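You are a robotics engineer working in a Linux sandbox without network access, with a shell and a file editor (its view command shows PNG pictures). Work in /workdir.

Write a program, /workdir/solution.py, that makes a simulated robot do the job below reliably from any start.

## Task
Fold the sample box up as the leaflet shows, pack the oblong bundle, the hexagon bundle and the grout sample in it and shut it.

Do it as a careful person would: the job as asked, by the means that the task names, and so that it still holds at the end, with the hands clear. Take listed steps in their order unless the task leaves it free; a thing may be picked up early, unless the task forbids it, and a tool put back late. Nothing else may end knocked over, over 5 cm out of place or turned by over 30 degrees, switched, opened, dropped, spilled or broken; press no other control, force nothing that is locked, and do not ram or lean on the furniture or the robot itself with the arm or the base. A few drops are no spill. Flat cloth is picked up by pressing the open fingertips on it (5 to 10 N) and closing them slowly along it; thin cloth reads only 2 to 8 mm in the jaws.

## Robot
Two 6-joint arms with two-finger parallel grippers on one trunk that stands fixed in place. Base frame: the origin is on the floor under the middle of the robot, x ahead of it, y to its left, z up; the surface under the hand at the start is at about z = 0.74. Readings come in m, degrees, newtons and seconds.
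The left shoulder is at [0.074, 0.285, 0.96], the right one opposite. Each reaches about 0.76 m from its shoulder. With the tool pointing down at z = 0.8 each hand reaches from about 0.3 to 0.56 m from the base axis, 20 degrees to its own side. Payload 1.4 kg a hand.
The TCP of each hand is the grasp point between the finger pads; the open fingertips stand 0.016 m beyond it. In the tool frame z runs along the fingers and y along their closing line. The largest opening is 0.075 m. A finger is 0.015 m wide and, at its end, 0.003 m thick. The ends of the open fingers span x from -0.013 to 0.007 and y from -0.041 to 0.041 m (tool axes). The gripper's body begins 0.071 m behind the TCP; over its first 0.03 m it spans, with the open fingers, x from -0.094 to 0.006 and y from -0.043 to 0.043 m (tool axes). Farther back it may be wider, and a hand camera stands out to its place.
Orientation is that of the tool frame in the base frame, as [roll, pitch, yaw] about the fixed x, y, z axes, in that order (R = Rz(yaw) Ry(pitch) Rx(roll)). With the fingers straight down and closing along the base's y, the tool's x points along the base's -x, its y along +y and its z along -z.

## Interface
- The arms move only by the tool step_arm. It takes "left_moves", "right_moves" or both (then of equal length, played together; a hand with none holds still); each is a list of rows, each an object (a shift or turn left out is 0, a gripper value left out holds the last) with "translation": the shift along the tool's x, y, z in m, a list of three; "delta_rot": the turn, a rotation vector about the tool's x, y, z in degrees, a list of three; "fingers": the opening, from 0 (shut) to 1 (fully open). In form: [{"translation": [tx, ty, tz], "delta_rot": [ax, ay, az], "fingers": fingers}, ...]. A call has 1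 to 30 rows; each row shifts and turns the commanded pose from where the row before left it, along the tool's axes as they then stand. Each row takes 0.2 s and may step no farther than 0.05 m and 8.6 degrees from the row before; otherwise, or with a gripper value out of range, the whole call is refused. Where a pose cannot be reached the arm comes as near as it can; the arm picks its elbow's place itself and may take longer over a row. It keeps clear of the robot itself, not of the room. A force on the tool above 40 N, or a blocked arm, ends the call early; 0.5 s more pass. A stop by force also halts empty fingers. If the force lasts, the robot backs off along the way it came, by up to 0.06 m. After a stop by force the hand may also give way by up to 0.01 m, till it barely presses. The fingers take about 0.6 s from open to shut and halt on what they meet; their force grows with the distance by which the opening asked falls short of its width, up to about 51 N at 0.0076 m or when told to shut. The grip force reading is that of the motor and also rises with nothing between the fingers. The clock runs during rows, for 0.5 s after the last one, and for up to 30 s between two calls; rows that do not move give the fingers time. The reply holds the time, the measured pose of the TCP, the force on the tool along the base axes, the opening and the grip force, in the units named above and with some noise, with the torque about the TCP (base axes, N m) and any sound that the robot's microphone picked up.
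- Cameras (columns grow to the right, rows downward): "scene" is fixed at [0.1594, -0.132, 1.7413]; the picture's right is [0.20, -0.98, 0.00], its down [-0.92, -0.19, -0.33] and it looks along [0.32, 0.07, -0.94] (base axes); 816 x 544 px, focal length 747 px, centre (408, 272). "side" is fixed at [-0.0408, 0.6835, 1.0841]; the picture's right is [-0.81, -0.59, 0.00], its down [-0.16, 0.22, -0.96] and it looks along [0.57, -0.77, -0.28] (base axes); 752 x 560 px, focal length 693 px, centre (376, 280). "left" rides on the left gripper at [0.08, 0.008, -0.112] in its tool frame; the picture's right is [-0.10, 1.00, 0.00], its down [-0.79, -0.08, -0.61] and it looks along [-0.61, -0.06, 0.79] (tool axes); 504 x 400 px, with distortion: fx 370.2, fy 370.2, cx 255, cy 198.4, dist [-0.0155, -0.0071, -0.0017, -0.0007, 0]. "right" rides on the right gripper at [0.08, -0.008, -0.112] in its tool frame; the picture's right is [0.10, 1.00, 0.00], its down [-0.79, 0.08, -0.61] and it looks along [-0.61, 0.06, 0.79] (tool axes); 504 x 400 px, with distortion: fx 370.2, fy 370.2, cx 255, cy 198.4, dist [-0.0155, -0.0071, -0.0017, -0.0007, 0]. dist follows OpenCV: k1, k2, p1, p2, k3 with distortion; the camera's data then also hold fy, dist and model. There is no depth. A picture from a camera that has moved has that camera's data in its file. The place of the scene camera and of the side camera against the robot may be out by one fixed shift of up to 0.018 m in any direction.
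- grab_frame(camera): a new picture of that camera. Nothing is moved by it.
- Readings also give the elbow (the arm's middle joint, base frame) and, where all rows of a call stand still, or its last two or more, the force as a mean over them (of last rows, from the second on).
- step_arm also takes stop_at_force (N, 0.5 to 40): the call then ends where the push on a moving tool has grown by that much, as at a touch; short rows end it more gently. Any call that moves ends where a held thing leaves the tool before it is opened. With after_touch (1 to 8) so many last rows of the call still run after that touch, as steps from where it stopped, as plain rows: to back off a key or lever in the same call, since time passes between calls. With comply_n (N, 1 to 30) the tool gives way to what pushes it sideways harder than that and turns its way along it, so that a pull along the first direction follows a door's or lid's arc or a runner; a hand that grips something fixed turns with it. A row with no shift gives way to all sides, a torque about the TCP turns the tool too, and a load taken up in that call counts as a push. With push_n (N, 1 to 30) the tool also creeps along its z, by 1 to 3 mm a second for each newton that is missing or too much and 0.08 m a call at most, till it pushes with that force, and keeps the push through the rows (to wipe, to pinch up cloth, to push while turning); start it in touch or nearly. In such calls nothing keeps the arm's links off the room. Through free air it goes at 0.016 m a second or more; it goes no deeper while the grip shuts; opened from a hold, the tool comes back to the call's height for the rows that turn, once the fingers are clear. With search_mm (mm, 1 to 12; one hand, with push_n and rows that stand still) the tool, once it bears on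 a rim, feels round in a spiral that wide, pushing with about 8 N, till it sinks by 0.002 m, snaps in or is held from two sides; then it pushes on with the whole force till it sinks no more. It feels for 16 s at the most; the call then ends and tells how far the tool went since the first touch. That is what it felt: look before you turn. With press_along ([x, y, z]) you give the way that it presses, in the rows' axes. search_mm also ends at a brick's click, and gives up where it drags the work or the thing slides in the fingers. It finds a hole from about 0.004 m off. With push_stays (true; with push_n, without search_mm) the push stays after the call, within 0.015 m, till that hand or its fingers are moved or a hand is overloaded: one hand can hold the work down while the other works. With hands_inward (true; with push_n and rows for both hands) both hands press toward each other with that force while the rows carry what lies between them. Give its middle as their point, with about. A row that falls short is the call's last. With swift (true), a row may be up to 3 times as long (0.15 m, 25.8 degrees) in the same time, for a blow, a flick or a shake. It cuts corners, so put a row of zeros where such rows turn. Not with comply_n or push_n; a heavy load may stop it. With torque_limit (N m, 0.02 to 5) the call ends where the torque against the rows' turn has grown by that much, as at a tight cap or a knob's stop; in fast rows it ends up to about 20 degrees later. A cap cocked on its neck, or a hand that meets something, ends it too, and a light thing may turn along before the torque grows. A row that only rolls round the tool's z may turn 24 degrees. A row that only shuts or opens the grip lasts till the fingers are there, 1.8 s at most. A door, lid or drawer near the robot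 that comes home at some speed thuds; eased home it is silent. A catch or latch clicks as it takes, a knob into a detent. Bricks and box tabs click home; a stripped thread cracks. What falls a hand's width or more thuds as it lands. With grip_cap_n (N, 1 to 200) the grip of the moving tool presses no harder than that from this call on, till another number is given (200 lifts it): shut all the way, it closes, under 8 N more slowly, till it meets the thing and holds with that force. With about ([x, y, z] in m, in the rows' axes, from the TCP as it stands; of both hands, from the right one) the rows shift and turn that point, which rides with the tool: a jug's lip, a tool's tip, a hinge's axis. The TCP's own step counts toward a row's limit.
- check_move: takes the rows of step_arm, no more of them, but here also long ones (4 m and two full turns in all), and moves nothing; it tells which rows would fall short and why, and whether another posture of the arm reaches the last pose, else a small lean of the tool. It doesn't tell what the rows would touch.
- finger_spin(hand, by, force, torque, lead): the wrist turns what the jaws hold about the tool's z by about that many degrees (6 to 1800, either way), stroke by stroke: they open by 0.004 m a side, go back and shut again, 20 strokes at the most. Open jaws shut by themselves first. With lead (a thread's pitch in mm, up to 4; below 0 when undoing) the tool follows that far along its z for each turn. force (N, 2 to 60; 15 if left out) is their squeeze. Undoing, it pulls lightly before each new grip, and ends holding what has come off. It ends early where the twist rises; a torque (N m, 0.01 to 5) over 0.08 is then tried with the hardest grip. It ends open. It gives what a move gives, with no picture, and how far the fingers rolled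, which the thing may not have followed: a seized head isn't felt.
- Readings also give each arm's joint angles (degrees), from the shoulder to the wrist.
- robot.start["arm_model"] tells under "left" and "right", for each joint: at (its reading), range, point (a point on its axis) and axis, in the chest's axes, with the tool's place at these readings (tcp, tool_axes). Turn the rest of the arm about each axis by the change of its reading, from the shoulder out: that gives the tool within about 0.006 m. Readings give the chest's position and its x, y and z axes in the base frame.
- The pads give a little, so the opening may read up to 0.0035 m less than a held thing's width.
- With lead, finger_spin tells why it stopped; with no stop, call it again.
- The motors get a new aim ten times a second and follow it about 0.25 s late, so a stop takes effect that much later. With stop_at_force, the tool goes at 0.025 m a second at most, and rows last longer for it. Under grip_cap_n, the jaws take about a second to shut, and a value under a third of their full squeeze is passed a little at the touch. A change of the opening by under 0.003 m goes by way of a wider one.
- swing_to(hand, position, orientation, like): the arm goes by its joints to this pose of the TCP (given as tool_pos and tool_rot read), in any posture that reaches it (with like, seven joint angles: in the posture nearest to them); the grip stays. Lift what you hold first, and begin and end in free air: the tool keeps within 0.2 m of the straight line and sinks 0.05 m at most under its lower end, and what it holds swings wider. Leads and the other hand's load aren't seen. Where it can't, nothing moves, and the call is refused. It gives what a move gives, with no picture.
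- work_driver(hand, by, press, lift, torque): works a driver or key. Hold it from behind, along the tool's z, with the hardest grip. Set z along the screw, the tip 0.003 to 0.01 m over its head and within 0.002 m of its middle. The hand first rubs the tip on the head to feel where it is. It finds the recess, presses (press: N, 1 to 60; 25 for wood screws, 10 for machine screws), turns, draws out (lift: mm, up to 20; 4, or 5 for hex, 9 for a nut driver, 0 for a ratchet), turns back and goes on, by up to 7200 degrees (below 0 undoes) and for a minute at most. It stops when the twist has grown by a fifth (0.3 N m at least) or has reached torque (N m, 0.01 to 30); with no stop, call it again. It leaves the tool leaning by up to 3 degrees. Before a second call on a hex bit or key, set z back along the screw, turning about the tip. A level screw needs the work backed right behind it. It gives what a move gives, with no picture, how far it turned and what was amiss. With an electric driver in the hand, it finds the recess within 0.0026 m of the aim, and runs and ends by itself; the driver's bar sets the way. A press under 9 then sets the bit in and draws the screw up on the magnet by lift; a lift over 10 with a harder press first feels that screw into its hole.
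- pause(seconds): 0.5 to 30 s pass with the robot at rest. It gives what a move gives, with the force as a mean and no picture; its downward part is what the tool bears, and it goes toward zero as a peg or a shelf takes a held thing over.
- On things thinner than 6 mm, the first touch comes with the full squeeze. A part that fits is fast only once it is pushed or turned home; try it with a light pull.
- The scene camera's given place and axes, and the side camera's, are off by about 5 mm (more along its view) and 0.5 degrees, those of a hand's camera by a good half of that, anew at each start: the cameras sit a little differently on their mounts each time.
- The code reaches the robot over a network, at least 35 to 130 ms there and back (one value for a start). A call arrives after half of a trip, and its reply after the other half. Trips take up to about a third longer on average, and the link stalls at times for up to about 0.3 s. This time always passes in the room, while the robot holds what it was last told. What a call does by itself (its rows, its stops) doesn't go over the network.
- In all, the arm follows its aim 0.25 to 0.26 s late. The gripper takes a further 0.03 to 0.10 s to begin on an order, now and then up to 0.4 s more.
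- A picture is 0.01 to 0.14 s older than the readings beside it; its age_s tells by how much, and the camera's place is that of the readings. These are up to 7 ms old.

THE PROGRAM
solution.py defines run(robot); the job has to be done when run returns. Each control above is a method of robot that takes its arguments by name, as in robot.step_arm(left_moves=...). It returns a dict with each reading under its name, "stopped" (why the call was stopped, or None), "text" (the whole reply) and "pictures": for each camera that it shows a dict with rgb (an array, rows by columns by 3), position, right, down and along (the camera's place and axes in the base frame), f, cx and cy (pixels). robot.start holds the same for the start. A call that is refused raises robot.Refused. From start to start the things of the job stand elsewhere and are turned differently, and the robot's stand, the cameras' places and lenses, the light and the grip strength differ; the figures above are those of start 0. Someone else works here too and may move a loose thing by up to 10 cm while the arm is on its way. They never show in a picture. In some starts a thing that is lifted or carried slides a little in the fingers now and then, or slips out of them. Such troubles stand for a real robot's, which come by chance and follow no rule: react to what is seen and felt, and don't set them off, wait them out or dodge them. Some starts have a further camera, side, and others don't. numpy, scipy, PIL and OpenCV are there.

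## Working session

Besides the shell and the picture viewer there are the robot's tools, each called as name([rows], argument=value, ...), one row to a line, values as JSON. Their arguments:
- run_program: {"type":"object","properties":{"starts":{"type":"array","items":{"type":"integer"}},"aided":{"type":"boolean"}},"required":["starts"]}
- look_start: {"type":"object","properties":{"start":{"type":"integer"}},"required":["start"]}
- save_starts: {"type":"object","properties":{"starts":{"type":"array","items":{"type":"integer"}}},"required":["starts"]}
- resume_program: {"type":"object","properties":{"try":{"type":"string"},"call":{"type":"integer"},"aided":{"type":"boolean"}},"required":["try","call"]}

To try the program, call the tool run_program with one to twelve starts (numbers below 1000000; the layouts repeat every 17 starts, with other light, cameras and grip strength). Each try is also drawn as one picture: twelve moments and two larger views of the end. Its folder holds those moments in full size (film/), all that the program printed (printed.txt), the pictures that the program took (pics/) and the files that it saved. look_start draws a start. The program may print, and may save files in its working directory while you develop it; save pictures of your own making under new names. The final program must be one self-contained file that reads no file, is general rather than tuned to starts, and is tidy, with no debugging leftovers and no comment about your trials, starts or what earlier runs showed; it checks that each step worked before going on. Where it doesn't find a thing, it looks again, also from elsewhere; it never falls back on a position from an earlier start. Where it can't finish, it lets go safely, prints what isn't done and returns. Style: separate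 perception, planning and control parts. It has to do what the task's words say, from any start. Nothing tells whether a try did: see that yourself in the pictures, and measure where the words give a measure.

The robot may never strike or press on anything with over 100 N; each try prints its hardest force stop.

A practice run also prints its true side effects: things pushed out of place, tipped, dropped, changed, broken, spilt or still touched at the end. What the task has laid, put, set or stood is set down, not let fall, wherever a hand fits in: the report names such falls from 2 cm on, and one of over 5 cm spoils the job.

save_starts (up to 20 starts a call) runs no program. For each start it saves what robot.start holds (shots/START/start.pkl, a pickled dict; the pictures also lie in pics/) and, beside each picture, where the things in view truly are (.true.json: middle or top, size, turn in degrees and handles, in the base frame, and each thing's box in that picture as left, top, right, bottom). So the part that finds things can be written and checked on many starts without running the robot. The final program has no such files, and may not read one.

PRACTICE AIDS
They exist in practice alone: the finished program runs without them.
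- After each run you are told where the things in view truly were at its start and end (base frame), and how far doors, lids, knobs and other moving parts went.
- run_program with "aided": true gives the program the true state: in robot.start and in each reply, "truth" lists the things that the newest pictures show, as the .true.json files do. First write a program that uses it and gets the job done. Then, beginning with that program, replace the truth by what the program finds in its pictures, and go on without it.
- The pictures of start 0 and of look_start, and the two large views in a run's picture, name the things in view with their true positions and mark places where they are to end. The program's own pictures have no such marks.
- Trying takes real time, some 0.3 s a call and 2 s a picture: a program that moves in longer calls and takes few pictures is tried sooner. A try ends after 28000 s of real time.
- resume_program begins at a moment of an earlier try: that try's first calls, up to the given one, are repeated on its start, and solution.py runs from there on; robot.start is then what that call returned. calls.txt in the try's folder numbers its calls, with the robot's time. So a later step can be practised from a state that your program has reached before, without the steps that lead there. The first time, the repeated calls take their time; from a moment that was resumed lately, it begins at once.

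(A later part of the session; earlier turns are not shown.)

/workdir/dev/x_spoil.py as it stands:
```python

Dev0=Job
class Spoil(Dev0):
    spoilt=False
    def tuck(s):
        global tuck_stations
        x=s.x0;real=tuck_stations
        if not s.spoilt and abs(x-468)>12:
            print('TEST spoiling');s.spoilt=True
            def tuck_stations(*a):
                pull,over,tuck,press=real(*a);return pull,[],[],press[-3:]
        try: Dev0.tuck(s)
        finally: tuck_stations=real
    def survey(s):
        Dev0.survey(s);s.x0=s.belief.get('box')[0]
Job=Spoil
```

```bash
cd /workdir; sed -n 286,590p dev/job.py
```

```text
            self.move(0.03, **{hand: [stand(-3, OPEN, up=-0.003), stand(-3, OPEN, press, spread=0.2)]})
            self.gripping.add(hand)
            self.move(0.03, {"grip_cap_n": 0.6 * rolled}, **{hand: [stand(-3, 0.069, press, asked=0.048, spread=0.2)] * 6})
            self.move(0.1, **{hand: [stand(fold.roll, 0.066, min(press, rolled))] * 3})
            self.check("rolled")
            caught = self.rig.hands[hand].width > 0.0495 and self.rig.hands[hand].squeeze > 2.5
            if caught:
                self.rig.wait(3)
            self.move(0.1, {"grip_cap_n": 200}, **{hand: [stand(fold.roll, 0.066, 10, asked=OPEN), stand(fold.roll, OPEN)]})
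            self.gripping.discard(hand)
            return caught

        self.go_alone(option, OPEN, fold.edge)
        self.move(0.12, **{hand: stand(-3, OPEN, up=0.014)})
        self.look(hand)
        press = min(NIP_PRESS, rolled + 5)
        for nips in range(4):
            self.move(0.12, **{hand: stand(-3, OPEN, up=0.014)})
            self.rig.settle(hand)
            try:
                caught = nip(press)
            except Trouble as trouble:
                if "force" not in str(trouble):
                    raise
                caught, press = False, press - 4
            self.move(0.1, {"grip_cap_n": 200}, **{hand: stand(10, OPEN, up=0.035, asked=OPEN)})
            self.gripping.discard(hand)
            self.expect({"top": 4} if crease == "front" else {}, 2)
            self.expect({fold.panel: 9 + 7 * caught}, 11)
            self.belief.loosen("box", [2, 2, 0.7])
            self.look(hand, other(hand))
            unsure = fold.panel in self.belief.unsure(5)
            if nips > 0 if unsure else not is_flat(self.belief.angles(), crease, 0.019 if crease == "front" else 0.013):
                break
        self.back_off(hand)
        self.review()

    def raise_edge(self, crease):
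        self.arrange(crease, lambda scene: plan_lift(scene, crease)[0], 1.0)
        self.lift(crease)

    def take_hold(self, worker, holder, width=0.0):
        box = self.belief.box()
        self.travel({worker.hand: width, holder.hand: 0.0}, **{option.hand: box @ option.keys[0] for option in (worker, holder)})
        self.confirm(worker.hand, holder.hand)
        down = holder.keys[1]
        self.move(0.12, **{holder.hand: self.step(raised(down, 0.012)), worker.hand: self.step(worker.keys[0])})
        self.move(0.04, **{holder.hand: [self.step(raised(down, -0.003)), self.step(down, -HOLD_PRESS * Z)]})

    def stroke(self, speed, worker, holder, steps, lax=False):
        """The worker goes through these steps, or with lax as far as it can; the holder bears most of their sideways push."""
        ways = {worker.hand: steps}
        if holder:
            held = self.rig.hands[holder.hand].last
            ways[holder.hand] = [Step(held.tool, step.force * [-0.75, -0.75, 0] + held.force[2] * Z) for step in steps]
        patience = 12
        while patience > 0:
            stop = self.rig.move(speed, **ways)
            if not stop or lax and "left the tool" not in stop:
                return
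            patience -= 1 if "left the tool" in stop else 3 if "force on the tool" in stop else patience
            ways = {hand: way[-1:] for hand, way in ways.items()}
        raise Trouble("a move was stopped: " + stop)

    def drive(self, worker, holder, steps, along, stride=0.012, most=13.0):
        """Work along the steps stride by stride, adding to their force whatever keeps the hand on its way."""
        hand, along = worker.hand, self.belief.box()[:3, :3] @ along
        points = np.array([apply(step.tool, step.at) for step in steps])
        moves = np.diff(points, axis=0)
        way = np.r_[0, np.cumsum(np.linalg.norm(moves, axis=1) + 1e-5)]
        goal, off, stays, extra = 0.0, 0.0, 0, NONE
        for _ in range(int(2.5 * way[-1] / stride) + 6):
            goal = min(goal + max(stride - 1.5 * max(off - 0.003, 0), 0.2 * stride), way[-1])
            i = min(np.searchsorted(way, goal, "right") - 1, len(moves) - 1)
            step = steps[i].toward(steps[i + 1], (goal - way[i]) / (way[i + 1] - way[i]))
            step.force = step.force + extra
            if np.linalg.norm(step.force) > most:
                if goal > 0.85 * way[-1]:
                    break
                raise Trouble("the card does not give")
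            self.stroke(0.06, worker, holder, [step])
            miss = self.rig.miss(hand, step.at)
            miss -= along * np.clip(miss @ along, -0.01, 0.01)
            off, stays = np.linalg.norm(miss), stays + (goal == way[-1])
            self.trace(goal, way[-1], off, step, hand)
            if stays and off < 0.002 + 0.001 * stays:
                break
            extra = extra + 0.7 * self.rig.hands[hand].force_for(miss * max(1 - 0.0015 / off, 0))
            aside = extra - unit(moves[i] + 1e-9) * (unit(moves[i] + 1e-9) @ extra)
            extra = extra - aside * max(1 - 2.5 / (np.linalg.norm(aside) + 1e-9), 0)
        return self.rig.hands[hand].last

    def come_beside(self, worker, holder, first, away):
        """Bring the worker down a little away from its first step, gently where the table is near."""
        outside = shifted(first.tool, self.belief.box()[:3, :3] @ away)
        self.stroke(0.12, worker, holder, [Step(raised(outside, 0.014))])
        self.stroke(0.03, worker, holder, [Step(outside, min(first.force[2], 0) * Z)])
        self.check("outside")
        self.stroke(0.05, worker, holder, [first])

    def sweep(self, fold, worker, holder, now, over, seconds, most):
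        """Push the panel round to this angle, keep it there a while, and ease it back. Tells the angles it is left at.
        After a vain try, the fingers come in along the table, and farther than the edge seems to be."""
        wary = self.whim > 0 and fold.crease == fold.panel and now[fold.crease] < HARDLY_BENT
        now = {**now, fold.crease: min(now[fold.crease], 20)} if wary else now
        axes, place, start = worker.keys[1][None, :3, :3], np.array([worker.made_of]), now[fold.crease]
        depth = min(fold.depth, fold.corner(now, 0.0)[2] - 0.001)
        states = fold.states(now, over, int((over - start) / 9) + 2)
        bites = [wary * np.interp(state[fold.crease], (40, 80), (0.004, 0)) * fold.outward for state in states]
        steps = [self.step(tool_poses(axes, fold.tips(axes, state, place, depth) - bite)[0], fold.push(state, start, fold.ramp(axes)[0]))
                 for state, bite in zip(states, bites)]
        steps[0].force = self.belief.box()[:3, :3] @ -((2 + 2 * wary) * fold.outward + (0.5 + 3.5 * wary) * Z)
        self.come_beside(worker, holder, steps[0], fold.berth(now)[0] * fold.outward)
        last = self.drive(worker, holder, steps, fold.along, most=most)
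        self.check("over")
        if seconds:
            self.rig.wait(seconds)
        rest = max(start, 0.58 * over - 7)
        eased = [i for i in range(len(states) - 2, -1, -1) if states[i + 1][fold.crease] > rest - 7]
        self.stroke(0.08, worker, holder, [Step(steps[i].tool, unit(steps[i].force + 1e-9) * np.linalg.norm(last.force) *
                                                0.8 * (i - eased[-1]) / len(eased)) for i in eased])
        return {**now, fold.crease: rest}

    def let_go(self, worker, holder):
        if self.back_off(worker.hand) or self.back_off(holder.hand):
            self.back_off(*HANDS)
        self.belief.loosen("box", [3, 3, 1])

    def fold(self, crease, over, seconds, most=11.5):
        fold = FOLDS[crease]
        self.arrange(crease, lambda scene: folding_cost(scene, crease, over), 2.0)
        for _ in range(2):
            if is_flat(self.belief.angles(), crease):
                self.lift(crease)
                self.whim += is_flat(self.belief.angles(), crease)
        now = self.belief.angles()
        if is_flat(now, crease):
            raise Trouble("its edge did not come up")
        cost, worker, holder = plan_fold(self.asking(), crease, fold.states(now, over, 5))
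        self.report(crease, cost, worker, holder)
        if worker is None:
            raise Trouble("no way to reach the " + crease)
        self.take_hold(worker, holder)
        before = now = self.belief.angles()
        if fold.corner(now, 0.0)[2] < fold.depth + 0.004 and over > 90:
            now = self.sweep(fold, worker, holder, now, 62, 0, most)
        self.expect({crease: self.sweep(fold, worker, holder, now, over, seconds, most)[crease]}, 9)
        for name in fold.family[1:]:
            angle, spread = (-22, 14) if name.endswith(" ear") else (now[name], 8 if name == "inner" else 3.5)
            self.expect({name: angle}, spread)
        self.let_go(worker, holder)
        self.inspect()
        if over > 90 and self.belief.angle(crease) < HARDLY_BENT:
            self.expect({name: before[name] for name in fold.family}, SURE)
            self.belief.loosen("box", [4, 4, 1])
            self.look(*HANDS)

    def turn_ear(self, ear):
        """Pinch an ear, turn it as far as the wrist goes, and leave its side upright."""
        self.arrange(ear, lambda scene: plan_ear(scene, ear)[0], 1.5)
        cost, worker, holder, lead, goal = plan_ear(self.asking(), ear)
        self.report(ear + " %d lead %d" % (goal, lead), cost, worker, holder)
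        if worker is None:
            raise Trouble("no way to reach the " + ear)
        self.take_hold(worker, holder, ear_jaws(lead))
        (axes, spot), first = worker.made_of, self.belief.angle(ear) + lead
        self.shut_on(worker)
        held = lambda state, moment=0.0: self.step(pinching(axes, panel_frames(state)[ear], spot), moment * panel_frames(state)[ear][:3, 2])
        self.stroke(0.12, worker, holder, [held(state, 1.0) for state in ear_states(ear, first, goal, 12)[1:]])
        self.check("turned")
        self.rig.wait(7)
        rest = {ear: 0.6 * goal - 1, PANELS[ear][0]: 90}
        self.stroke(0.12, worker, holder, [held({**rest, ear: (goal + rest[ear]) / 2}), held(rest)])
        self.check("back")
        self.open_off(worker.hand)
        self.expect({ear: rest[ear]}, 4)
        self.belief.loosen(PANELS[ear][0], 2)
        self.let_go(worker, holder)
        self.look(worker.hand, holder.hand)
        self.review()

    def lift_lid(self):
        """Pinch the flap and lift the lid by it, till the back wall's crease stays bent."""
        self.arrange("lid", lambda scene: plan_lid_lift(scene)[0], 1.6)
        cost, worker, holder = plan_lid_lift(self.asking())
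        self.report("lid lift", cost, worker, holder)
        if worker is None:
            raise Trouble("no way to lift the lid")
        self.take_hold(worker, holder, JAWS)
        (axes, spot), states = worker.made_of, lifting_states(self.belief.angles(), 9)
        self.shut_on(worker)
        steps = [self.step(pinching(axes, panel_frames(state)["flap"], spot), 1.2 * panel_frames(state)["lid"][:3, 2]) for state in states]
        self.stroke(0.1, worker, holder, steps[1:])
        self.check("lifted")
        self.rig.wait(2)
        self.stroke(0.1, worker, holder, [Step(step.tool) for step in steps[-2:2:-1]])
        self.open_off(worker.hand)
        self.expect({"back": 18, "lid": 2, "flap": self.belief.angle("flap")}, 5.5)
        self.let_go(worker, holder)
        self.inspect()

    def fold_back(self):
        """Fold the back wall up; an ear that stands out stops it, so after a vain try such ears are turned in again."""
        for ear in ("near back ear", "far back ear"):
            if self.whim and self.belief.angle("back") < 22 and self.belief.angle(ear) < 85:
                self.turn_ear(ear)
        self.fold("back", 82, 8)

    def raise_lid(self):
        """Push the lid up from behind till it stays standing."""
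        self.arrange("shut", shutting_cost, 1.8)
        fold, (cost, worker) = FOLDS["back"], plan_raise(self.scene())
        self.report("raise", cost, worker, None)
        if worker is None:
            raise Trouble("no way to raise the lid")
        self.go_alone(worker, 0.0, 0.1 * Y)
        axes, place, now = worker.keys[1][None, :3, :3], np.array([worker.made_of]), self.belief.angles()
        at = lambda state, force=NONE: self.step(tool_poses(axes, fold.tips(axes, state, place, fold.depth))[0], force)
        steps = [at(state, fold.push(state, now["back"], 90)) for state in raising_states(now, 5)]
        self.come_beside(worker, None, steps[0], fold.berth(now)[0] * fold.outward)
        self.drive(worker, None, steps, X, 0.015, 12)
        self.check("over")
        self.rig.wait(6)
        self.stroke(0.08, worker, None, [at({**now, "back": back, "lid": lid}) for back, lid in ((78, 33), (62, 24), (48, 12))])
        self.back_off(worker.hand, least=0.05)
        self.expect(RAISED, 7)
        self.belief.loosen("box", [4, 4, 1.5])
        self.inspect()

    def bend_flap(self, flap=122):
        """Pinch the flap of the raised lid and bend it anew."""
        self.arrange("shut", lambda scene: plan_flap_bend(scene, flap)[0], 2.0)
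        cost, worker, goal = plan_flap_bend(self.scene(), flap)
        self.report("flap bend %s" % goal, cost, worker, None)
        if worker is None:
            raise Trouble("no way to bend the flap")
        self.go_alone(worker, JAWS, 0.1 * Y)
        (axes, spot), now = worker.made_of, self.belief.angles()
        rest = {"back": (now["back"] + goal["back"]) / 2, "lid": (now["lid"] + goal["lid"]) / 2, "flap": 0.5 * flap}
        held = lambda states: [self.step(pinching(axes, panel_frames(state)["flap"], spot)) for state in states[1:]]
        self.shut_on(worker)
        steps = held(bending_states(now, goal, 12))
        steps[-1].force = -2.5 * Z * (now["lid"] > CURLED_LID)
        self.stroke(0.08, worker, None, steps)
        self.check("over")
        self.rig.wait(10)
        self.stroke(0.08, worker, None, held(bending_states({**now, **goal}, rest, 6)))
        self.open_off(worker.hand)
        self.expect(rest, 12)
        self.belief.loosen("box", [12, 12, 4])
        self.inspect()

    def tuck(self):
        """Pull the lid over, tuck its flap in behind the front wall and press the lid home; the flap's spring keeps it shut."""
        self.arrange("shut", lambda scene: plan_tuck(scene)[0], 2.0)
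        cost, worker, holder = plan_tuck(self.asking())
        self.report("tuck", cost, worker, holder)
        if worker is None:
            raise Trouble("no way to shut the lid")
        self.go_alone(worker, OPEN, 0.03 * Z)
        level, place = worker.made_of
        stages, rear = tuck_stations(level[None], np.array([place]), self.belief.angles()), np.sign(level[1, 1])
        pull, over, tuck, press = [[self.step(tools[0], force, width, (0, finger * rear * width / 2, TIP)) for tools, width, force, _ in stations]
                                   for stations, finger in zip(stages, (1, 1, -1, 1))]
        self.stroke(0.08, worker, None, [Step(shifted(pull[0].tool, self.belief.box()[:3, :3] @ [0, 0.006, up])) for up in (0.04, 0)])
        self.drive(worker, None, pull, X, 0.015, 10)
        self.expect({name: stages[0][-1][3][name] for name in LOWERED}, 3)
        self.belief.loosen("box", [3, 3, 1])
        if over:
            self.stroke(0.05, worker, None, over)
            if self.rig.hands[worker.hand].width > over[-1].fingers * OPEN + 0.006:
                raise Trouble("the finger has caught on the flap's edge")
        self.check("over")
        self.travel({holder.hand: 0.0}, **{holder.hand: self.belief.box() @ holder.keys[0]})
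        self.look(holder.hand, worker.hand)
        if self.amiss > 2.5:
            raise Trouble("the lid did not come over as it should")
        self.move(0.1, **{holder.hand: self.step(holder.keys[1])})
        self.move(0.03, **{holder.hand: self.step(holder.keys[2])})
        if tuck:
            self.drive(worker, holder, tuck, X, 0.007, 16)
            self.check("tucked")
            self.stroke(0.03, worker, holder, [press.pop(0)] * 3)
            self.check("closed")
        self.stroke(0.04, worker, holder, press[:1])
        self.drive(worker, holder, press, X, 0.008, 14)
        self.check("pressed")
        self.rig.wait(10)
        self.back_off(worker.hand, least=0.11)
        self.stroke(0.05, holder, None, [self.step(holder.keys[1])])
        self.back_off(holder.hand, least=0.09)
        self.expect({"back": 88, "lid": 94}, 4)
        self.expect({"flap": 86}, SURE)
        self.belief.loosen("box", [4, 4, 1.5])
        self.inspect()

    def stand_lid(self):
        angle = self.belief.angle
        if angle("back") < 38 or angle("back") + angle("lid") < 60:
            self.raise_lid()
        if angle("back") < 30 or angle("back") + angle("lid") < 52:
            raise Trouble("the lid does not stay up")

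    def will_tuck(self):
        """The flap has to be bent well, and the lid hardly: the wings of a curled lid would catch on the back ears."""
```

```bash
cd /workdir; tail -16 solution.py > dev/x_spoil.py; cat dev/off.py; cat dev/build.py | head -60; grep -n "^def \|^class " dev/plan.py; sed -n '/^def find_thing/,/^def [a-eg-z]/p' dev/see.py
```

```text
import sys,glob,pickle;sys.path.insert(0,'/workdir/dev')
from util import *
for f in('kin','model','shape','see','track','place','plan','ctl'): exec(open(f'/workdir/dev/{f}.py').read())
np.set_printoptions(precision=1,suppress=True,linewidth=200)
class R_:pass
def rig0(s):
    r=R_();r.start=start(s if s<57 else s%17);return Rig(r)
def load(run,n,cam='*'):
    f=glob.glob(f'/workdir/runs/{run:03d}_*/v{n:03d}_{cam}.pkl')[0];d=pickle.load(open(f,'rb'));v=d['view']
    G=v['given'];view=View(v['name'],dict(rgb=v['rgb'],right=G[:3,0],down=G[:3,1],along=G[:3,2],position=G[:3,3],f=v['f'],fy=v['focal'][1],cx=v['centre'][0]+.5,cy=v['centre'][1]+.5,dist=v['dist']),v['joints'])
    return view,d
SITES=pickle.load(open('/workdir/dev/sites.pkl','rb'))
def scene0(s,at=None,free=False,**angles):
    rig=rig0(s);T=truth(s);t=T['sample box'];at=at or (*t['centre'][:2],t['yaw'])
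    table,leaf=SITES[s%17];things={k:pose(turn(Z,T[k]['yaw']),T[k]['centre']) for k in ITEMS}
    if free: table=(pose(p=(1,-.6,TABLE)),np.array([.9,1.6]));leaf=pose(p=(1.2,0,TABLE));things={}
    return Scene({h:rig.hands[h].arm for h in HANDS},np.array(rig.robot.start['pictures']['scene']['position']),table,leaf,things,pose(turn(Z,at[2]),[at[0],at[1],TABLE]),{**dict.fromkeys(CREASES,0.0),**{k.replace('_',' '):v for k,v in angles.items()}})
def say(o):
    if o is None: return '-'
    R=o.keys[1][:3,:3];return f"{o.hand[0]} c={o.cost:.2f} at={np.round(np.array(o.made_of[1] if isinstance(o.made_of,tuple) else o.made_of)*1000)} tilt={tilt_of(R):.0f} az={np.degrees(np.arctan2(-R[1,2],-R[0,2])):.0f} x={np.degrees(np.arctan2(R[1,0],R[0,0])):.0f}"
# builds the final, self-contained solution.py: drops the dev hooks and wraps long lines
import ast,io,re,sys,tokenize,functools
LIMIT=120
src=''.join(open(f'/workdir/dev/{f}.py').read() for f in 'kin model shape see track place plan ctl job'.split())
src=re.sub(r'(?m)^ *(self\.(report|check|trace|trace_thing)\(|TRACE\().*\n','',src)
src=re.sub(r'(?m)^# -{20,} (.*)$',lambda m:'# '+'-'*(LIMIT-4-len(m[1]))+' '+m[1],src)
# locals that are set and never read become _
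tree=ast.parse(src);L=src.split('\n');edits=[]
def funcs(n):
    for c in ast.iter_child_nodes(n):
        if isinstance(c,ast.FunctionDef): yield c
        elif isinstance(c,ast.ClassDef): yield from funcs(c)
for f in funcs(tree):
    names=[n for n in ast.walk(f) if isinstance(n,ast.Name)]
    read={n.id for n in names if not isinstance(n.ctx,ast.Store)}|{n.target.id for n in ast.walk(f) if isinstance(n,ast.AugAssign) and isinstance(n.target,ast.Name)}
    edits+=[(n.lineno,n.col_offset,n.end_col_offset,f.name,n.id) for n in names if n.id not in read and n.id!='_']
    for a in f.args.args:
        if a.arg not in read and a.arg!='self': print('unused argument',f.name,a.arg)
for l,a,b,f,n in sorted(edits,reverse=True): L[l-1]=L[l-1][:a]+'_'+L[l-1][b:]
if '-v' in sys.argv: print('blanked',[(f,n) for *_,f,n in edits])
src='\n'.join(L);want=ast.dump(ast.parse(src))
def wrap(text):
    """best breaks for one logical line (joined); None if there are none"""
    ind=len(text)-len(text.lstrip());toks=[]
    try:
        for t in tokenize.generate_tokens(io.StringIO(text.lstrip()+'\n').readline):
            if t.string.strip(): toks.append((t.string,t.start[1]+ind,t.end[1]+ind))
    except tokenize.TokenError: pass
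    stack,cands,close=[],[],{}
    for i,(s,a,b) in enumerate(toks):
        if stack and i:
            p=toks[i-1];spaced=a>p[2]
            price=0 if p[0]==',' else 0 if s=='for' else 1.5 if s in('if','else') else 1 if p[0] in('and','or') else 2 if spaced and p[0] in '+-|&' else 4 if spaced and p[0] in('*','@','/','%','<','>') else None
            if price is not None and s not in ')]}': cands.append((a,stack[-1],price+2.2*len(stack)))
        if s in '([{': stack.append(b)
        elif s in ')]}': close[stack.pop()]=a
    cands=[(a,o,p+12*max(0,1-(close[o]-o)/45)) for a,o,p in cands]
    @functools.lru_cache(None)
    def best(lines):
        start,col=lines[-1]
        if col+len(text)-start<=LIMIT: return (0.0 if len(text)-start>14 else 3,lines)
        if len(lines)>3: return (1e9,None)
        out=(1e9,None)
        for a,o,p in cands:
            if a>start and col+len(text[start:a].rstrip())<=LIMIT:
                s0,c0=[l for l in lines if l[0]<o][-1];c=c0+o-s0
                if c<col+a-start-6:
                    q,r=best(lines+((a,c),));q+=p+6+(LIMIT-col-a+start)/40+max(c-60,0)/8
                    if q<out[0]: out=(q,r)
        return out
    lines=best(((0,0),))[1]
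    return lines and [' '*c+text[a:b].rstrip() for (a,c),b in zip(lines,[l[0] for l in lines[1:]]+[None])]
spans,first=[],None
for t in tokenize.generate_tokens(io.StringIO(src).readline):
    if t.type==tokenize.NEWLINE: spans.append((first,t.end[0]));first=None
    elif first is None and t.type not in(tokenize.NL,tokenize.COMMENT,tokenize.INDENT,tokenize.DEDENT): first=t.start[0]
for a,b in spans[::-1]:
    part=L[a-1:b]
    if max(map(len,part))>LIMIT:
        if part[0].lstrip().startswith('"""'):
10:def block(frame, low, high):
19:def gaps(balls, solids):
31:def ball_gaps(sets, others):
38:def shortfall(value, least, ample):
43:def is_inside(box, frame):
47:class Scene:
113:class Option:
121:def orientations(tilts, turns=16):
128:def tool_poses(axes, tips, tip=(0, 0, TIP)):
135:def raised(tools, by):
139:def strain_cost(scene, hand, tools, press):
150:def options(scene, keys, checks, cost, made_of, hands=HANDS, count=12, tried=260, presses=()):
181:def unlike(cost, marks, count, apart):
189:def best_alone(found):
193:def best_pair(scene, workers, holders, extra):
224:def tilt_of(axes):
228:def leading(axes, way, up):
236:class Fold:
314:def holders(scene, spots, states, workers):
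333:def straddling(axes, outward, inner_tips, roll, width):
340:def plan_lift(scene, crease):
363:def grid(us, vs):
367:def pushers(scene, fold, states):
381:def plan_fold(scene, crease, states):
395:def is_flat(angles, crease, least=0.0115):
400:def folding_cost(scene, crease, over):
406:def pinching(axes, frame, spot):
411:def plan_pinch(scene, crease, states, jaws=JAWS, twist=np.eye(4), shifts=(), pitches=range(-36, 37, 9), count=12):
426:def ear_states(ear, first, goal, count):
431:def plan_ear(scene, ear):
447:def ear_jaws(lead):
451:def standing_walls(angles):
455:def draggers(scene, shifts):
468:def plan_slide(scene, goal):
476:def lifting_states(now, count):
482:def plan_lid_lift(scene):
495:def raising_states(now, count):
501:def plan_raise(scene):
505:def bending_states(now, goal, count):
509:def plan_flap_bend(scene, flap=122):
520:def tuck_stations(level, place, start):
551:def plan_tuck(scene):
573:def shutting_cost(scene):
585:def roll_stations(level, place, start):
622:def bearing(level, place):
628:def plan_roll(scene):
676:def standing(stands):
681:def stand_of(box):
685:def free_slides(scene, goals):
704:def plan_stand(scene, work, cost_of, good, tried=16):
730:def grasps(name):
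744:def drawn_back(tools):
748:def plan_carry(scene, name, goals, dear, height):
766:def plan_parking(scene, name, aside=3.0):
784:def plan_packing(scene, name):
801:def plan_watch(scene, hand, mount, target, now, avoid=None, tried=(), distance=0.33):
832:def plan_travel(scene, now, goals, widths, random):
```

```bash
cd /workdir; sed -n '/^def find_thing/,/^def [a-eg-z]/p' dev/place.py dev/track.py; sed -n '236,312p;363,394p;468,584p' dev/plan.py
```

```text
def find_thing(belief, view, name, around, reach):
    """How well a thing's top is seen with its middle level with a place and within reach of it, and its pose."""
    height, found, yaws = ITEMS[name][2], around, np.arange(0, 180, 10)
    for cell, span in ((0.002, reach), (0.0007, 0.006)):
        grid = level_grid(found[:2] - span - 0.065, found[:2] + span + 0.065, cell, around[2] + height / 2)
        maps = colour_maps(belief, view, grid)
        score, frame = best_fit([(maps[colour], rings) for colour, rings in TOPS[name].items()], grid, yaws,
                                np.abs(grid - found)[..., :2].max(2) < span)
        found, yaws = frame[:3, 3], rotvec(frame[:3, :3])[2] + np.arange(-8, 9, 2)
    return score, shifted(frame, -height / 2 * Z)


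# ----------------------------------------------------------------------------- perception: keeping track of the box

class Evidence:
    """What a view says about the box's shape: where it shows card, where something else, and where lines."""

    def __init__(self, belief, view):
        self.view, self.shrink = view, 2
        self.kind, self.table = (cv2.resize(np.float32(image), None, fx=1 / self.shrink, fy=1 / self.shrink, interpolation=cv2.INTER_AREA)
                                 for image in (view.kind, view.table))
        self.lines = cv2.GaussianBlur(np.clip(view.lines / 0.035 - 0.8, -0.5, 1) * (view.lines > 0), (0, 0), 1.2)
        scale = view.f * 0.001 / np.linalg.norm(belief.camera(view)[:3, 3] - belief.box()[:3, 3])
        self.area = (self.shrink / scale) ** 2

    def masks(self, camera, frames, moving):
        """The box's silhouette for each of many sets of frames, between which only some panels differ."""
        corners = [self.view.project(camera, ring @ frame[:, :3, :3].transpose(0, 2, 1) + frame[:, None, :3, 3])
                   for ring, frame in zip(EDGES.corners, frames)]
        corners = [(np.int32(16 * ((pixels + 0.5) / self.shrink - 0.5)), depth.max(1) > 0.03) for pixels, depth in corners]

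        def draw(mask, panels, k):
            for pixels, ahead in (corners[i] for i in np.flatnonzero(panels)):
                if ahead[k]:
                    cv2.fillConvexPoly(mask, cv2.convexHull(pixels[k]), 1, shift=4)
            return mask

        still = draw(np.zeros(self.kind.shape, np.uint8), ~moving, 0)
        return (draw(still.copy(), moving, k) for k in range(frames.shape[1]))

    def misfit(self, belief):
        """The area (square mm) in which the box is expected and something else is seen."""
        mask, = self.masks(belief.camera(self.view), belief.frames(belief.mean[None]), EDGES.family(()))
        return self.area * (cv2.erode(mask, np.ones((3, 3))) * self.table).sum()

    def scores(self, camera, frames, moving, lines=True):
        """How well each of many shapes fits, roughly as log odds."""
        scores = np.array([cv2.mean(self.kind, mask)[0] * cv2.countNonZero(mask) for mask in self.masks(camera, frames, moving)])
        scores *= self.area / 130
        if lines:
            index = np.flatnonzero(EDGES.free & moving[EDGES.panel])[::2]
            F = frames[EDGES.panel[index]]
            points = (F[..., :3, :] @ np.column_stack([at_height(EDGES.point[index], CARD / 2), np.ones(len(index))])[:, None, :, None])
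            points = points[..., 0].transpose(1, 0, 2)
            pixels, depth = self.view.project(camera, points)
            found = self.view.sample(self.lines, pixels, 0) * (depth > 0.03) * (points[..., 2] > TABLE + 0.009)
            some = np.abs(found).max(0) > 0
            share = EDGES.first_hits(frames, camera[:3, 3], points[:, some], EDGES.panel[index][some], (CARD / 2,))[1]
            scores += 0.5 * (found[:, some] * (share > 0.99)).sum(1)
        return scores


def doubt(off, spread):
class Fold:
    """A panel that is pushed round or pinched near a place on its free edge."""

    def __init__(self, crease, panel, edge, outward, places, depth=0.014, roll=29):
        self.crease, self.panel, self.places, self.depth, self.roll = crease, panel, places, depth, roll
        self.edge, self.outward = np.array([*edge, 0.0]), np.array([*outward, 0.0])
        self.along = np.abs(np.cross(self.outward, Z))
        self.family = [n for n, carried in zip(PANELS, EDGES.carried_by[crease]) if carried]

    def states(self, now, over, count):
        """The creases as the panel is pushed round; those between it and the pushed edge give a little."""
        start, between = now[self.crease], self.family[1:self.family.index(self.panel) + 1]
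        return [{**now, self.crease: x, **{name: now[name] + 11 * min((x - start) / 15, 1) for name in between}}
                for x in np.linspace(start, over, count)]

    def corner(self, angles, place):
        return apply(panel_frames(angles)[self.panel], self.edge + np.multiply.outer(place, self.along))

    def berth(self, angles):
        """How far outside the edge the fingers come down, and from how high: the lid's flap may hang over it."""
        edge = self.corner(angles, 0.0)
        end = FOLDS["flap"].corner(angles, 0.0) if self.panel == "lid" else edge
        return 0.011 + 1.3 * max((end - edge) @ self.outward + 0.006 * (self.panel == "lid"), 0), max(end[2] + 0.025, HOVER)

    def at_edge(self, axes, angles, place, depth):
        """Fingertip places that bring the fingers' side against the edge, with their end this far below it."""
        corner = self.corner(angles, place)
        return corner - (1 - self.along) * leading(axes, -self.outward, min(depth, max(corner[..., 2].min() - 0.001, 0)))

    def on_face(self, axes, angles, place, depth, tips=None):
        """Fingertip places that touch the outer face; or, for given places, how deep they would sink into it."""
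        frame, ring = panel_frames(angles)[self.panel], PANELS[self.panel][3]
        spot = self.edge - depth * self.outward + np.multiply.outer(place, self.along) if tips is None else \
            apply(inv(frame), tips)
        points = np.einsum("nij,mj->nmi", frame[:3, :3].T @ axes, SHUT_FINGERS) + spot[:, None]
        over = ((points[..., :2] > ring.min(0) + 0.001) & (points[..., :2] < ring.max(0) - 0.001)).all(2)
        over &= (points - self.edge) @ self.outward < -0.001
        sunk = np.where(over, points[..., 2], -1).max(1)
        return apply(frame, spot - sunk[:, None] * Z) if tips is None else sunk

    def tips(self, axes, angles, place, depth):
        """Fingertip places that touch the panel without sliding on it as it turns."""
        face = self.on_face(axes, angles, place, depth)
        if (panel_frames(angles)[self.panel][:3, :3] @ self.outward) @ self.outward < -0.2:
            return face
        edge = self.at_edge(axes, angles, place, depth)
        return np.where((self.on_face(axes, angles, place, depth, edge) > 0.001)[:, None], face, edge)

    def normal(self, angles):
        return panel_frames(angles)[self.panel][:3, 2]

    def ramp(self, axes):
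        """By how many degrees the fingers' leading side slopes up under a low edge."""
        low, high = (leading(axes, -self.outward, up) for up in (0.006, 0.02))
        return np.degrees(np.arctan2((high - low) @ self.outward, 0.014))

    def push(self, angles, rest, ramp):
        """The force that holds the panel at these angles, no steeper than friction on the fingers allows."""
        way, steepest = self.normal(angles), np.radians(ramp + 20)
        if way[2] > np.sin(steepest):
            way = np.sin(steepest) * Z - np.cos(steepest) * self.outward
        frames, (_, point, axis, _) = panel_frames(angles), PANELS[self.crease]
        arm = apply(frames[self.panel], self.edge - self.depth / 2 * self.outward) - apply(frames[self.crease], [*point, 0])
        lever = np.cross(arm, way) @ frames[self.crease][:3, :3] @ axis
        return way * crease_moment(self.crease, angles[self.crease], rest) / max(lever, 0.02)


FOLDS = {"flap": Fold("flap", "flap", (0, FLAP_END), (0, 1), (-0.045, 0, 0.045)),
         "front": Fold("front", "inner", (0, INNER_END), (0, -1), (-0.015, 0.015), 0.016, 34),
         "back": Fold("back", "lid", (0, FLAP_V + CARD / 2), (0, 1), (-0.05, 0, 0.05), 0.022)}
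for _side, _s in (("near", -1), ("far", 1)):
    FOLDS[_side] = Fold(_side, _side, (_s * (HALF_U + WALL), 0), (_s, 0), (-0.055, 0, 0.055), 0.016)
    _name = _side + " wing"
    FOLDS[_name] = Fold(_name, _name, (_s * WING_END, 0), (_s, 0), (0.2, 0.225, 0.248), 0.012)
    for _name, _t in ((_side + " front ear", -1), (_side + " back ear", 1)):
        FOLDS[_name] = Fold(_name, _name, (_s * 0.141, 0), (_s, 0), (_t * 0.108, _t * 0.116))

def grid(us, vs):
    return np.array([(u, v) for u in us for v in vs])


def pushers(scene, fold, states):
    """Shut hands that push a panel through these states."""
    cost = (tilt_of(LEANS) / 45) ** 2 + shortfall(fold.ramp(LEANS), -12, 14)
    leans, cost = LEANS[np.isfinite(cost)], cost[np.isfinite(cost)]
    axes, place = np.repeat(leans, len(fold.places), 0), np.tile(fold.places, len(leans))
    tips = np.stack([fold.tips(axes, state, place, fold.depth) for state in states], 1)
    outside, above = fold.berth(states[0])
    start = tips[:, 0] + outside * fold.outward
    keys = tool_poses(axes[:, None], np.concatenate([start[:, None], start[:, None], tips], 1))
    keys[:, 0, 2, 3] += np.maximum(above - start[:, 2], 0.04)
    checks = [(0, None, ())] + [(0, state, ["table", *fold.family]) for state in states[:1] + states]
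    return options(scene, keys, checks, np.repeat(cost, len(fold.places)), place)


def plan_fold(scene, crease, states):
    """A worker that pushes the panel through these states, and a holder."""
    fold = FOLDS[crease]
    workers = pushers(scene, fold, states)
    if "wing" in crease or crease == "flap":
        spots = grid((-0.048, -0.02, 0.02, 0.048), (0.178, 0.2, 0.225))
    else:
        spots = grid((-0.05, -0.025, 0, 0.025, 0.05), (-0.042, -0.03) if crease == "back" else (-0.055, -0.025, 0, 0.03, 0.06))
    spots = spots[((at_height(spots, 0) - fold.edge) @ fold.outward > -0.18) | (crease in ("front", "back"))]
    held = holders(scene, spots, [states[0], states[len(states) // 2], states[-1]], workers)
    return best_pair(scene, workers, held, lambda worker, holder: 2 * float(
        shortfall(-abs(holder.made_of @ fold.along - worker.made_of), -0.065, -0.01)))


def plan_slide(scene, goal):
    """A hand that slides the box to this pose, by a standing wall if it has one."""
    shifts, walls = [inv(scene.box) @ blend(scene.box, goal, share) for share in (0.5, 1)], standing_walls(scene.angles)
    if not walls:
        return best_alone(draggers(scene, shifts))
    return best_alone(option for wall in walls for option in plan_pinch(scene, wall, [{}], shifts=shifts, count=1))


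def lifting_states(now, count):
    """The lid is lifted by its flap, which opens a little so that the hand need not lean so far."""
    return [{**now, "back": now["back"] + (52 - now["back"]) * share, "lid": now["lid"] + 10 * min(3 * share, 1),
             "flap": now["flap"] - 6 * share} for share in np.linspace(0, 1, count)]


def plan_lid_lift(scene):
    """A worker that pinches the flap and lifts the lid by it, and a holder."""
    states = lifting_states(scene.angles, 3)
    workers = plan_pinch(scene, "flap", states)
    return best_pair(scene, workers, holders(scene, grid((-0.04, 0, 0.04), (-0.02, 0.015, 0.05)), states[::2], workers),
                     lambda worker, holder: 6 * (0.05 - holder.made_of[1]))


RAISED, LOWERED = {"back": 56, "lid": 24}, {"back": 90, "lid": 58}
TUCK_SPAN, TUCK_GRIP, TUCKED = 0.064, 0.028, 116
CURLED_LID, WINGS_INSIDE = 40, 74


def raising_states(now, count):
    """The back wall comes upright, and the lid is bent on till it will stay standing."""
    first = FOLDS["back"].states(now, 90, count)
    return first + [{**first[-1], "lid": angle} for angle in np.linspace(first[-1]["lid"], 40, count)[1:]]


def plan_raise(scene):
    return best_alone(pushers(scene, FOLDS["back"], raising_states(scene.angles, 2)))


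def bending_states(now, goal, count):
    return [{**now, **{name: now[name] + share * (goal[name] - now[name]) for name in goal}} for share in np.linspace(0, 1, count)]


def plan_flap_bend(scene, flap=122):
    """A hand that pinches the raised lid's flap and bends it, and the creases' goal: the lid leans back to spare the wrist.
    A curled lid is laid flat on the table, which straightens its crease."""
    plans, leans = [], [(0, 2, 0)] if scene.angles["lid"] > CURLED_LID else [(0, 45, 25), (0.3, 40, 15), (0.9, 35, 5)]
    for dearer, back, lid in leans:
        goal = {"back": min(scene.angles["back"], back), "lid": min(scene.angles["lid"], lid), "flap": flap}
        cost, option = best_alone(plan_pinch(scene, "flap", bending_states(scene.angles, goal, 4), count=1))
        plans.append((cost + dearer, option, goal))
    return min(plans, key=lambda plan: plan[0])


def tuck_stations(level, place, start):
    """Four lists of stations (poses, opening, force, creases) for an open hand astride the flap's crease: its rear finger
    pulls the lid over, its fore finger comes over the flap's edge, bends the flap in behind the front wall, and the rear one
    presses the lid home. The fore finger gives the flap free only once the lid is well down."""
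    along, across = (FLAP_END - FLAP_V) * (turn(Z, start["flap"]) @ X)[:2]
    reach = min(np.sqrt(TUCK_SPAN ** 2 - across ** 2) - along, 0.033)

    def station(angles, fore=None, bending=False, width=None, push=NONE):
        state = {**start, **angles}
        frames = panel_frames(state)
        corner, rear = apply(frames["lid"], [(0, FLAP_V, 0), (0, FLAP_V - reach, 0)])
        rear[1], force = max(rear[1], corner[1]), 1.4 * frames["lid"][:3, 2] + push
        if bending:
            fore = apply(frames["flap"], [0, FLAP_V + TUCK_GRIP, 0])
            force = force + 0.6 * frames["flap"][:3, 2] * crease_moment("flap", state["flap"], start["flap"]) / TUCK_GRIP
        line = OPEN * Y if fore is None else rear - fore
        width, lean = width or np.linalg.norm(line), np.degrees(np.arctan2(line[2], line[1]))
        return straddling(level, -Y, rear + np.outer(place, X), -lean, width), width, force, state

    press = [station({"back": 90, "lid": lid, "flap": 92}, np.array([0, v, z]), push=inward * Y - 2 * Z) for lid, v, z, inward in
             ((82, -0.07, 0.062, 2.5), (83, -0.085, 0.062, 0), (86, -0.1, 0.062, 0), (91, -0.1, 0.056, 0))]
    if min(start["lid"], start["back"]) > WINGS_INSIDE:
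        return [station({}), station({"back": 89})], [], [], press[1:]
    bent = max(start["lid"], min(start["lid"] + 6, LOWERED["lid"]))
    pull = [station(state) for state in bending_states(start, {"back": 90, "lid": bent}, 5)]
    pull += [station({"back": 90, "lid": lid}) for lid in np.linspace(bent, LOWERED["lid"], 5)[1:]]
    tuck = [station({**LOWERED, "flap": flap}, bending=True) for flap in np.linspace(start["flap"] - 8, TUCKED, 6)]
    over = [station({**LOWERED, "flap": start["flap"] - 22}, bending=True, width=width) for width in (OPEN, OPEN, None, None)]
    return pull, over + tuck[:1], tuck + [station({"back": 90, "lid": lid, "flap": TUCKED}, bending=True) for lid in (65, 72, 78)], press


def plan_tuck(scene):
    """A worker that shuts the lid with its flap tucked in, and a holder that backs the box meanwhile."""
    stances = [(s, pitch, place) for s in (-1, 1) for pitch in range(-28, 29, 7) for place in (-0.03, 0, 0.03)]
    level = np.array([aim(-Z, s * X) @ turn(Y, pitch) for s, pitch, _ in stances])
    place = np.array([place for *_, place in stances])
    pull, _, tuck, press = tuck_stations(level, place, scene.angles)
    stations = [pull[0], pull[0], pull[len(pull) // 2], (tuck or pull[-1:])[0], (tuck or press)[-1], press[-1]]
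    keys = np.stack([tools for tools, *_ in stations], 1)
    keys[:, :2, :3, 3] += [(0, 0.006, 0.065), (0, 0.006, 0)]
    checks = [(OPEN, None, ())] + [(width, state, ("lid", "flap", "near wing", "far wing", *CHAIN)) for _, width, _, state in stations[1:]]
    workers = options(scene, keys, checks, (tilt_of(level) / 50) ** 2 + 6 * np.abs(place), list(zip(level, place)))
    for worker in workers:
        worker.commands, worker.balls = worker.keys[3:], worker.balls[len(worker.balls) // 2:]
    wall, lowered = Fold("back", "back", (0, LID_V), (0, 1), (-0.03, 0, 0.03)), scene.but(angles={**scene.angles, **LOWERED})
    axes, place = np.repeat(HOLDS, len(wall.places), 0), np.tile(wall.places, len(HOLDS))
    against = tool_poses(axes, wall.on_face(axes, lowered.angles, place, 0.016))
    apart = shifted(against, 0.014 * Y)
    checks = [(0, None, ()), (0, None, ()), (0, None, ("back", "lid", "near back ear", "far back ear", "near wing", "far wing"))]
    stops = options(lowered, np.stack([raised(apart, 0.05), apart, against], 1), checks, (tilt_of(axes) / 60) ** 2, place, count=60)
    return best_pair(scene, workers, stops, lambda worker, holder: 25 * abs(holder.made_of - worker.made_of[1]))


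def shutting_cost(scene):
    return plan_raise(scene)[0] + plan_tuck(scene.but(angles={**scene.angles, **RAISED}))[0]


LATCHED, UNLATCHED = {"front": 89.5, "top": 89, "inner": 90}, {"front": 51, "top": 33, "inner": 76}
STAYS_UP, ROLL_LEAN, ROLL_REACH, RAIL = 78, 22, 0.03, np.array([-0.09, 0, -0.07])
PRESSING = ((65, 14, 12), (80, 18, 13), (90, 22, 14), (90, 45, 15), (90, 68, 17))
# The creases' angles, the hand's lean, the slack of its outer finger, and how far the inner one has slid on.
TUCKING = (((89, 85, 20), 22, 0.014, 0), ((89, 85, 36), 22, 0.006, 0.15), ((89, 84, 50), 20, 0.001, 0.37),
           ((90, 83, 62), 14, 0, 0.63), ((90, 82, 74), 8, 0, 0.85), ((90, 81, 88), 2, 0, 1), ((90, 80, 98), 0, 0, 1))
```

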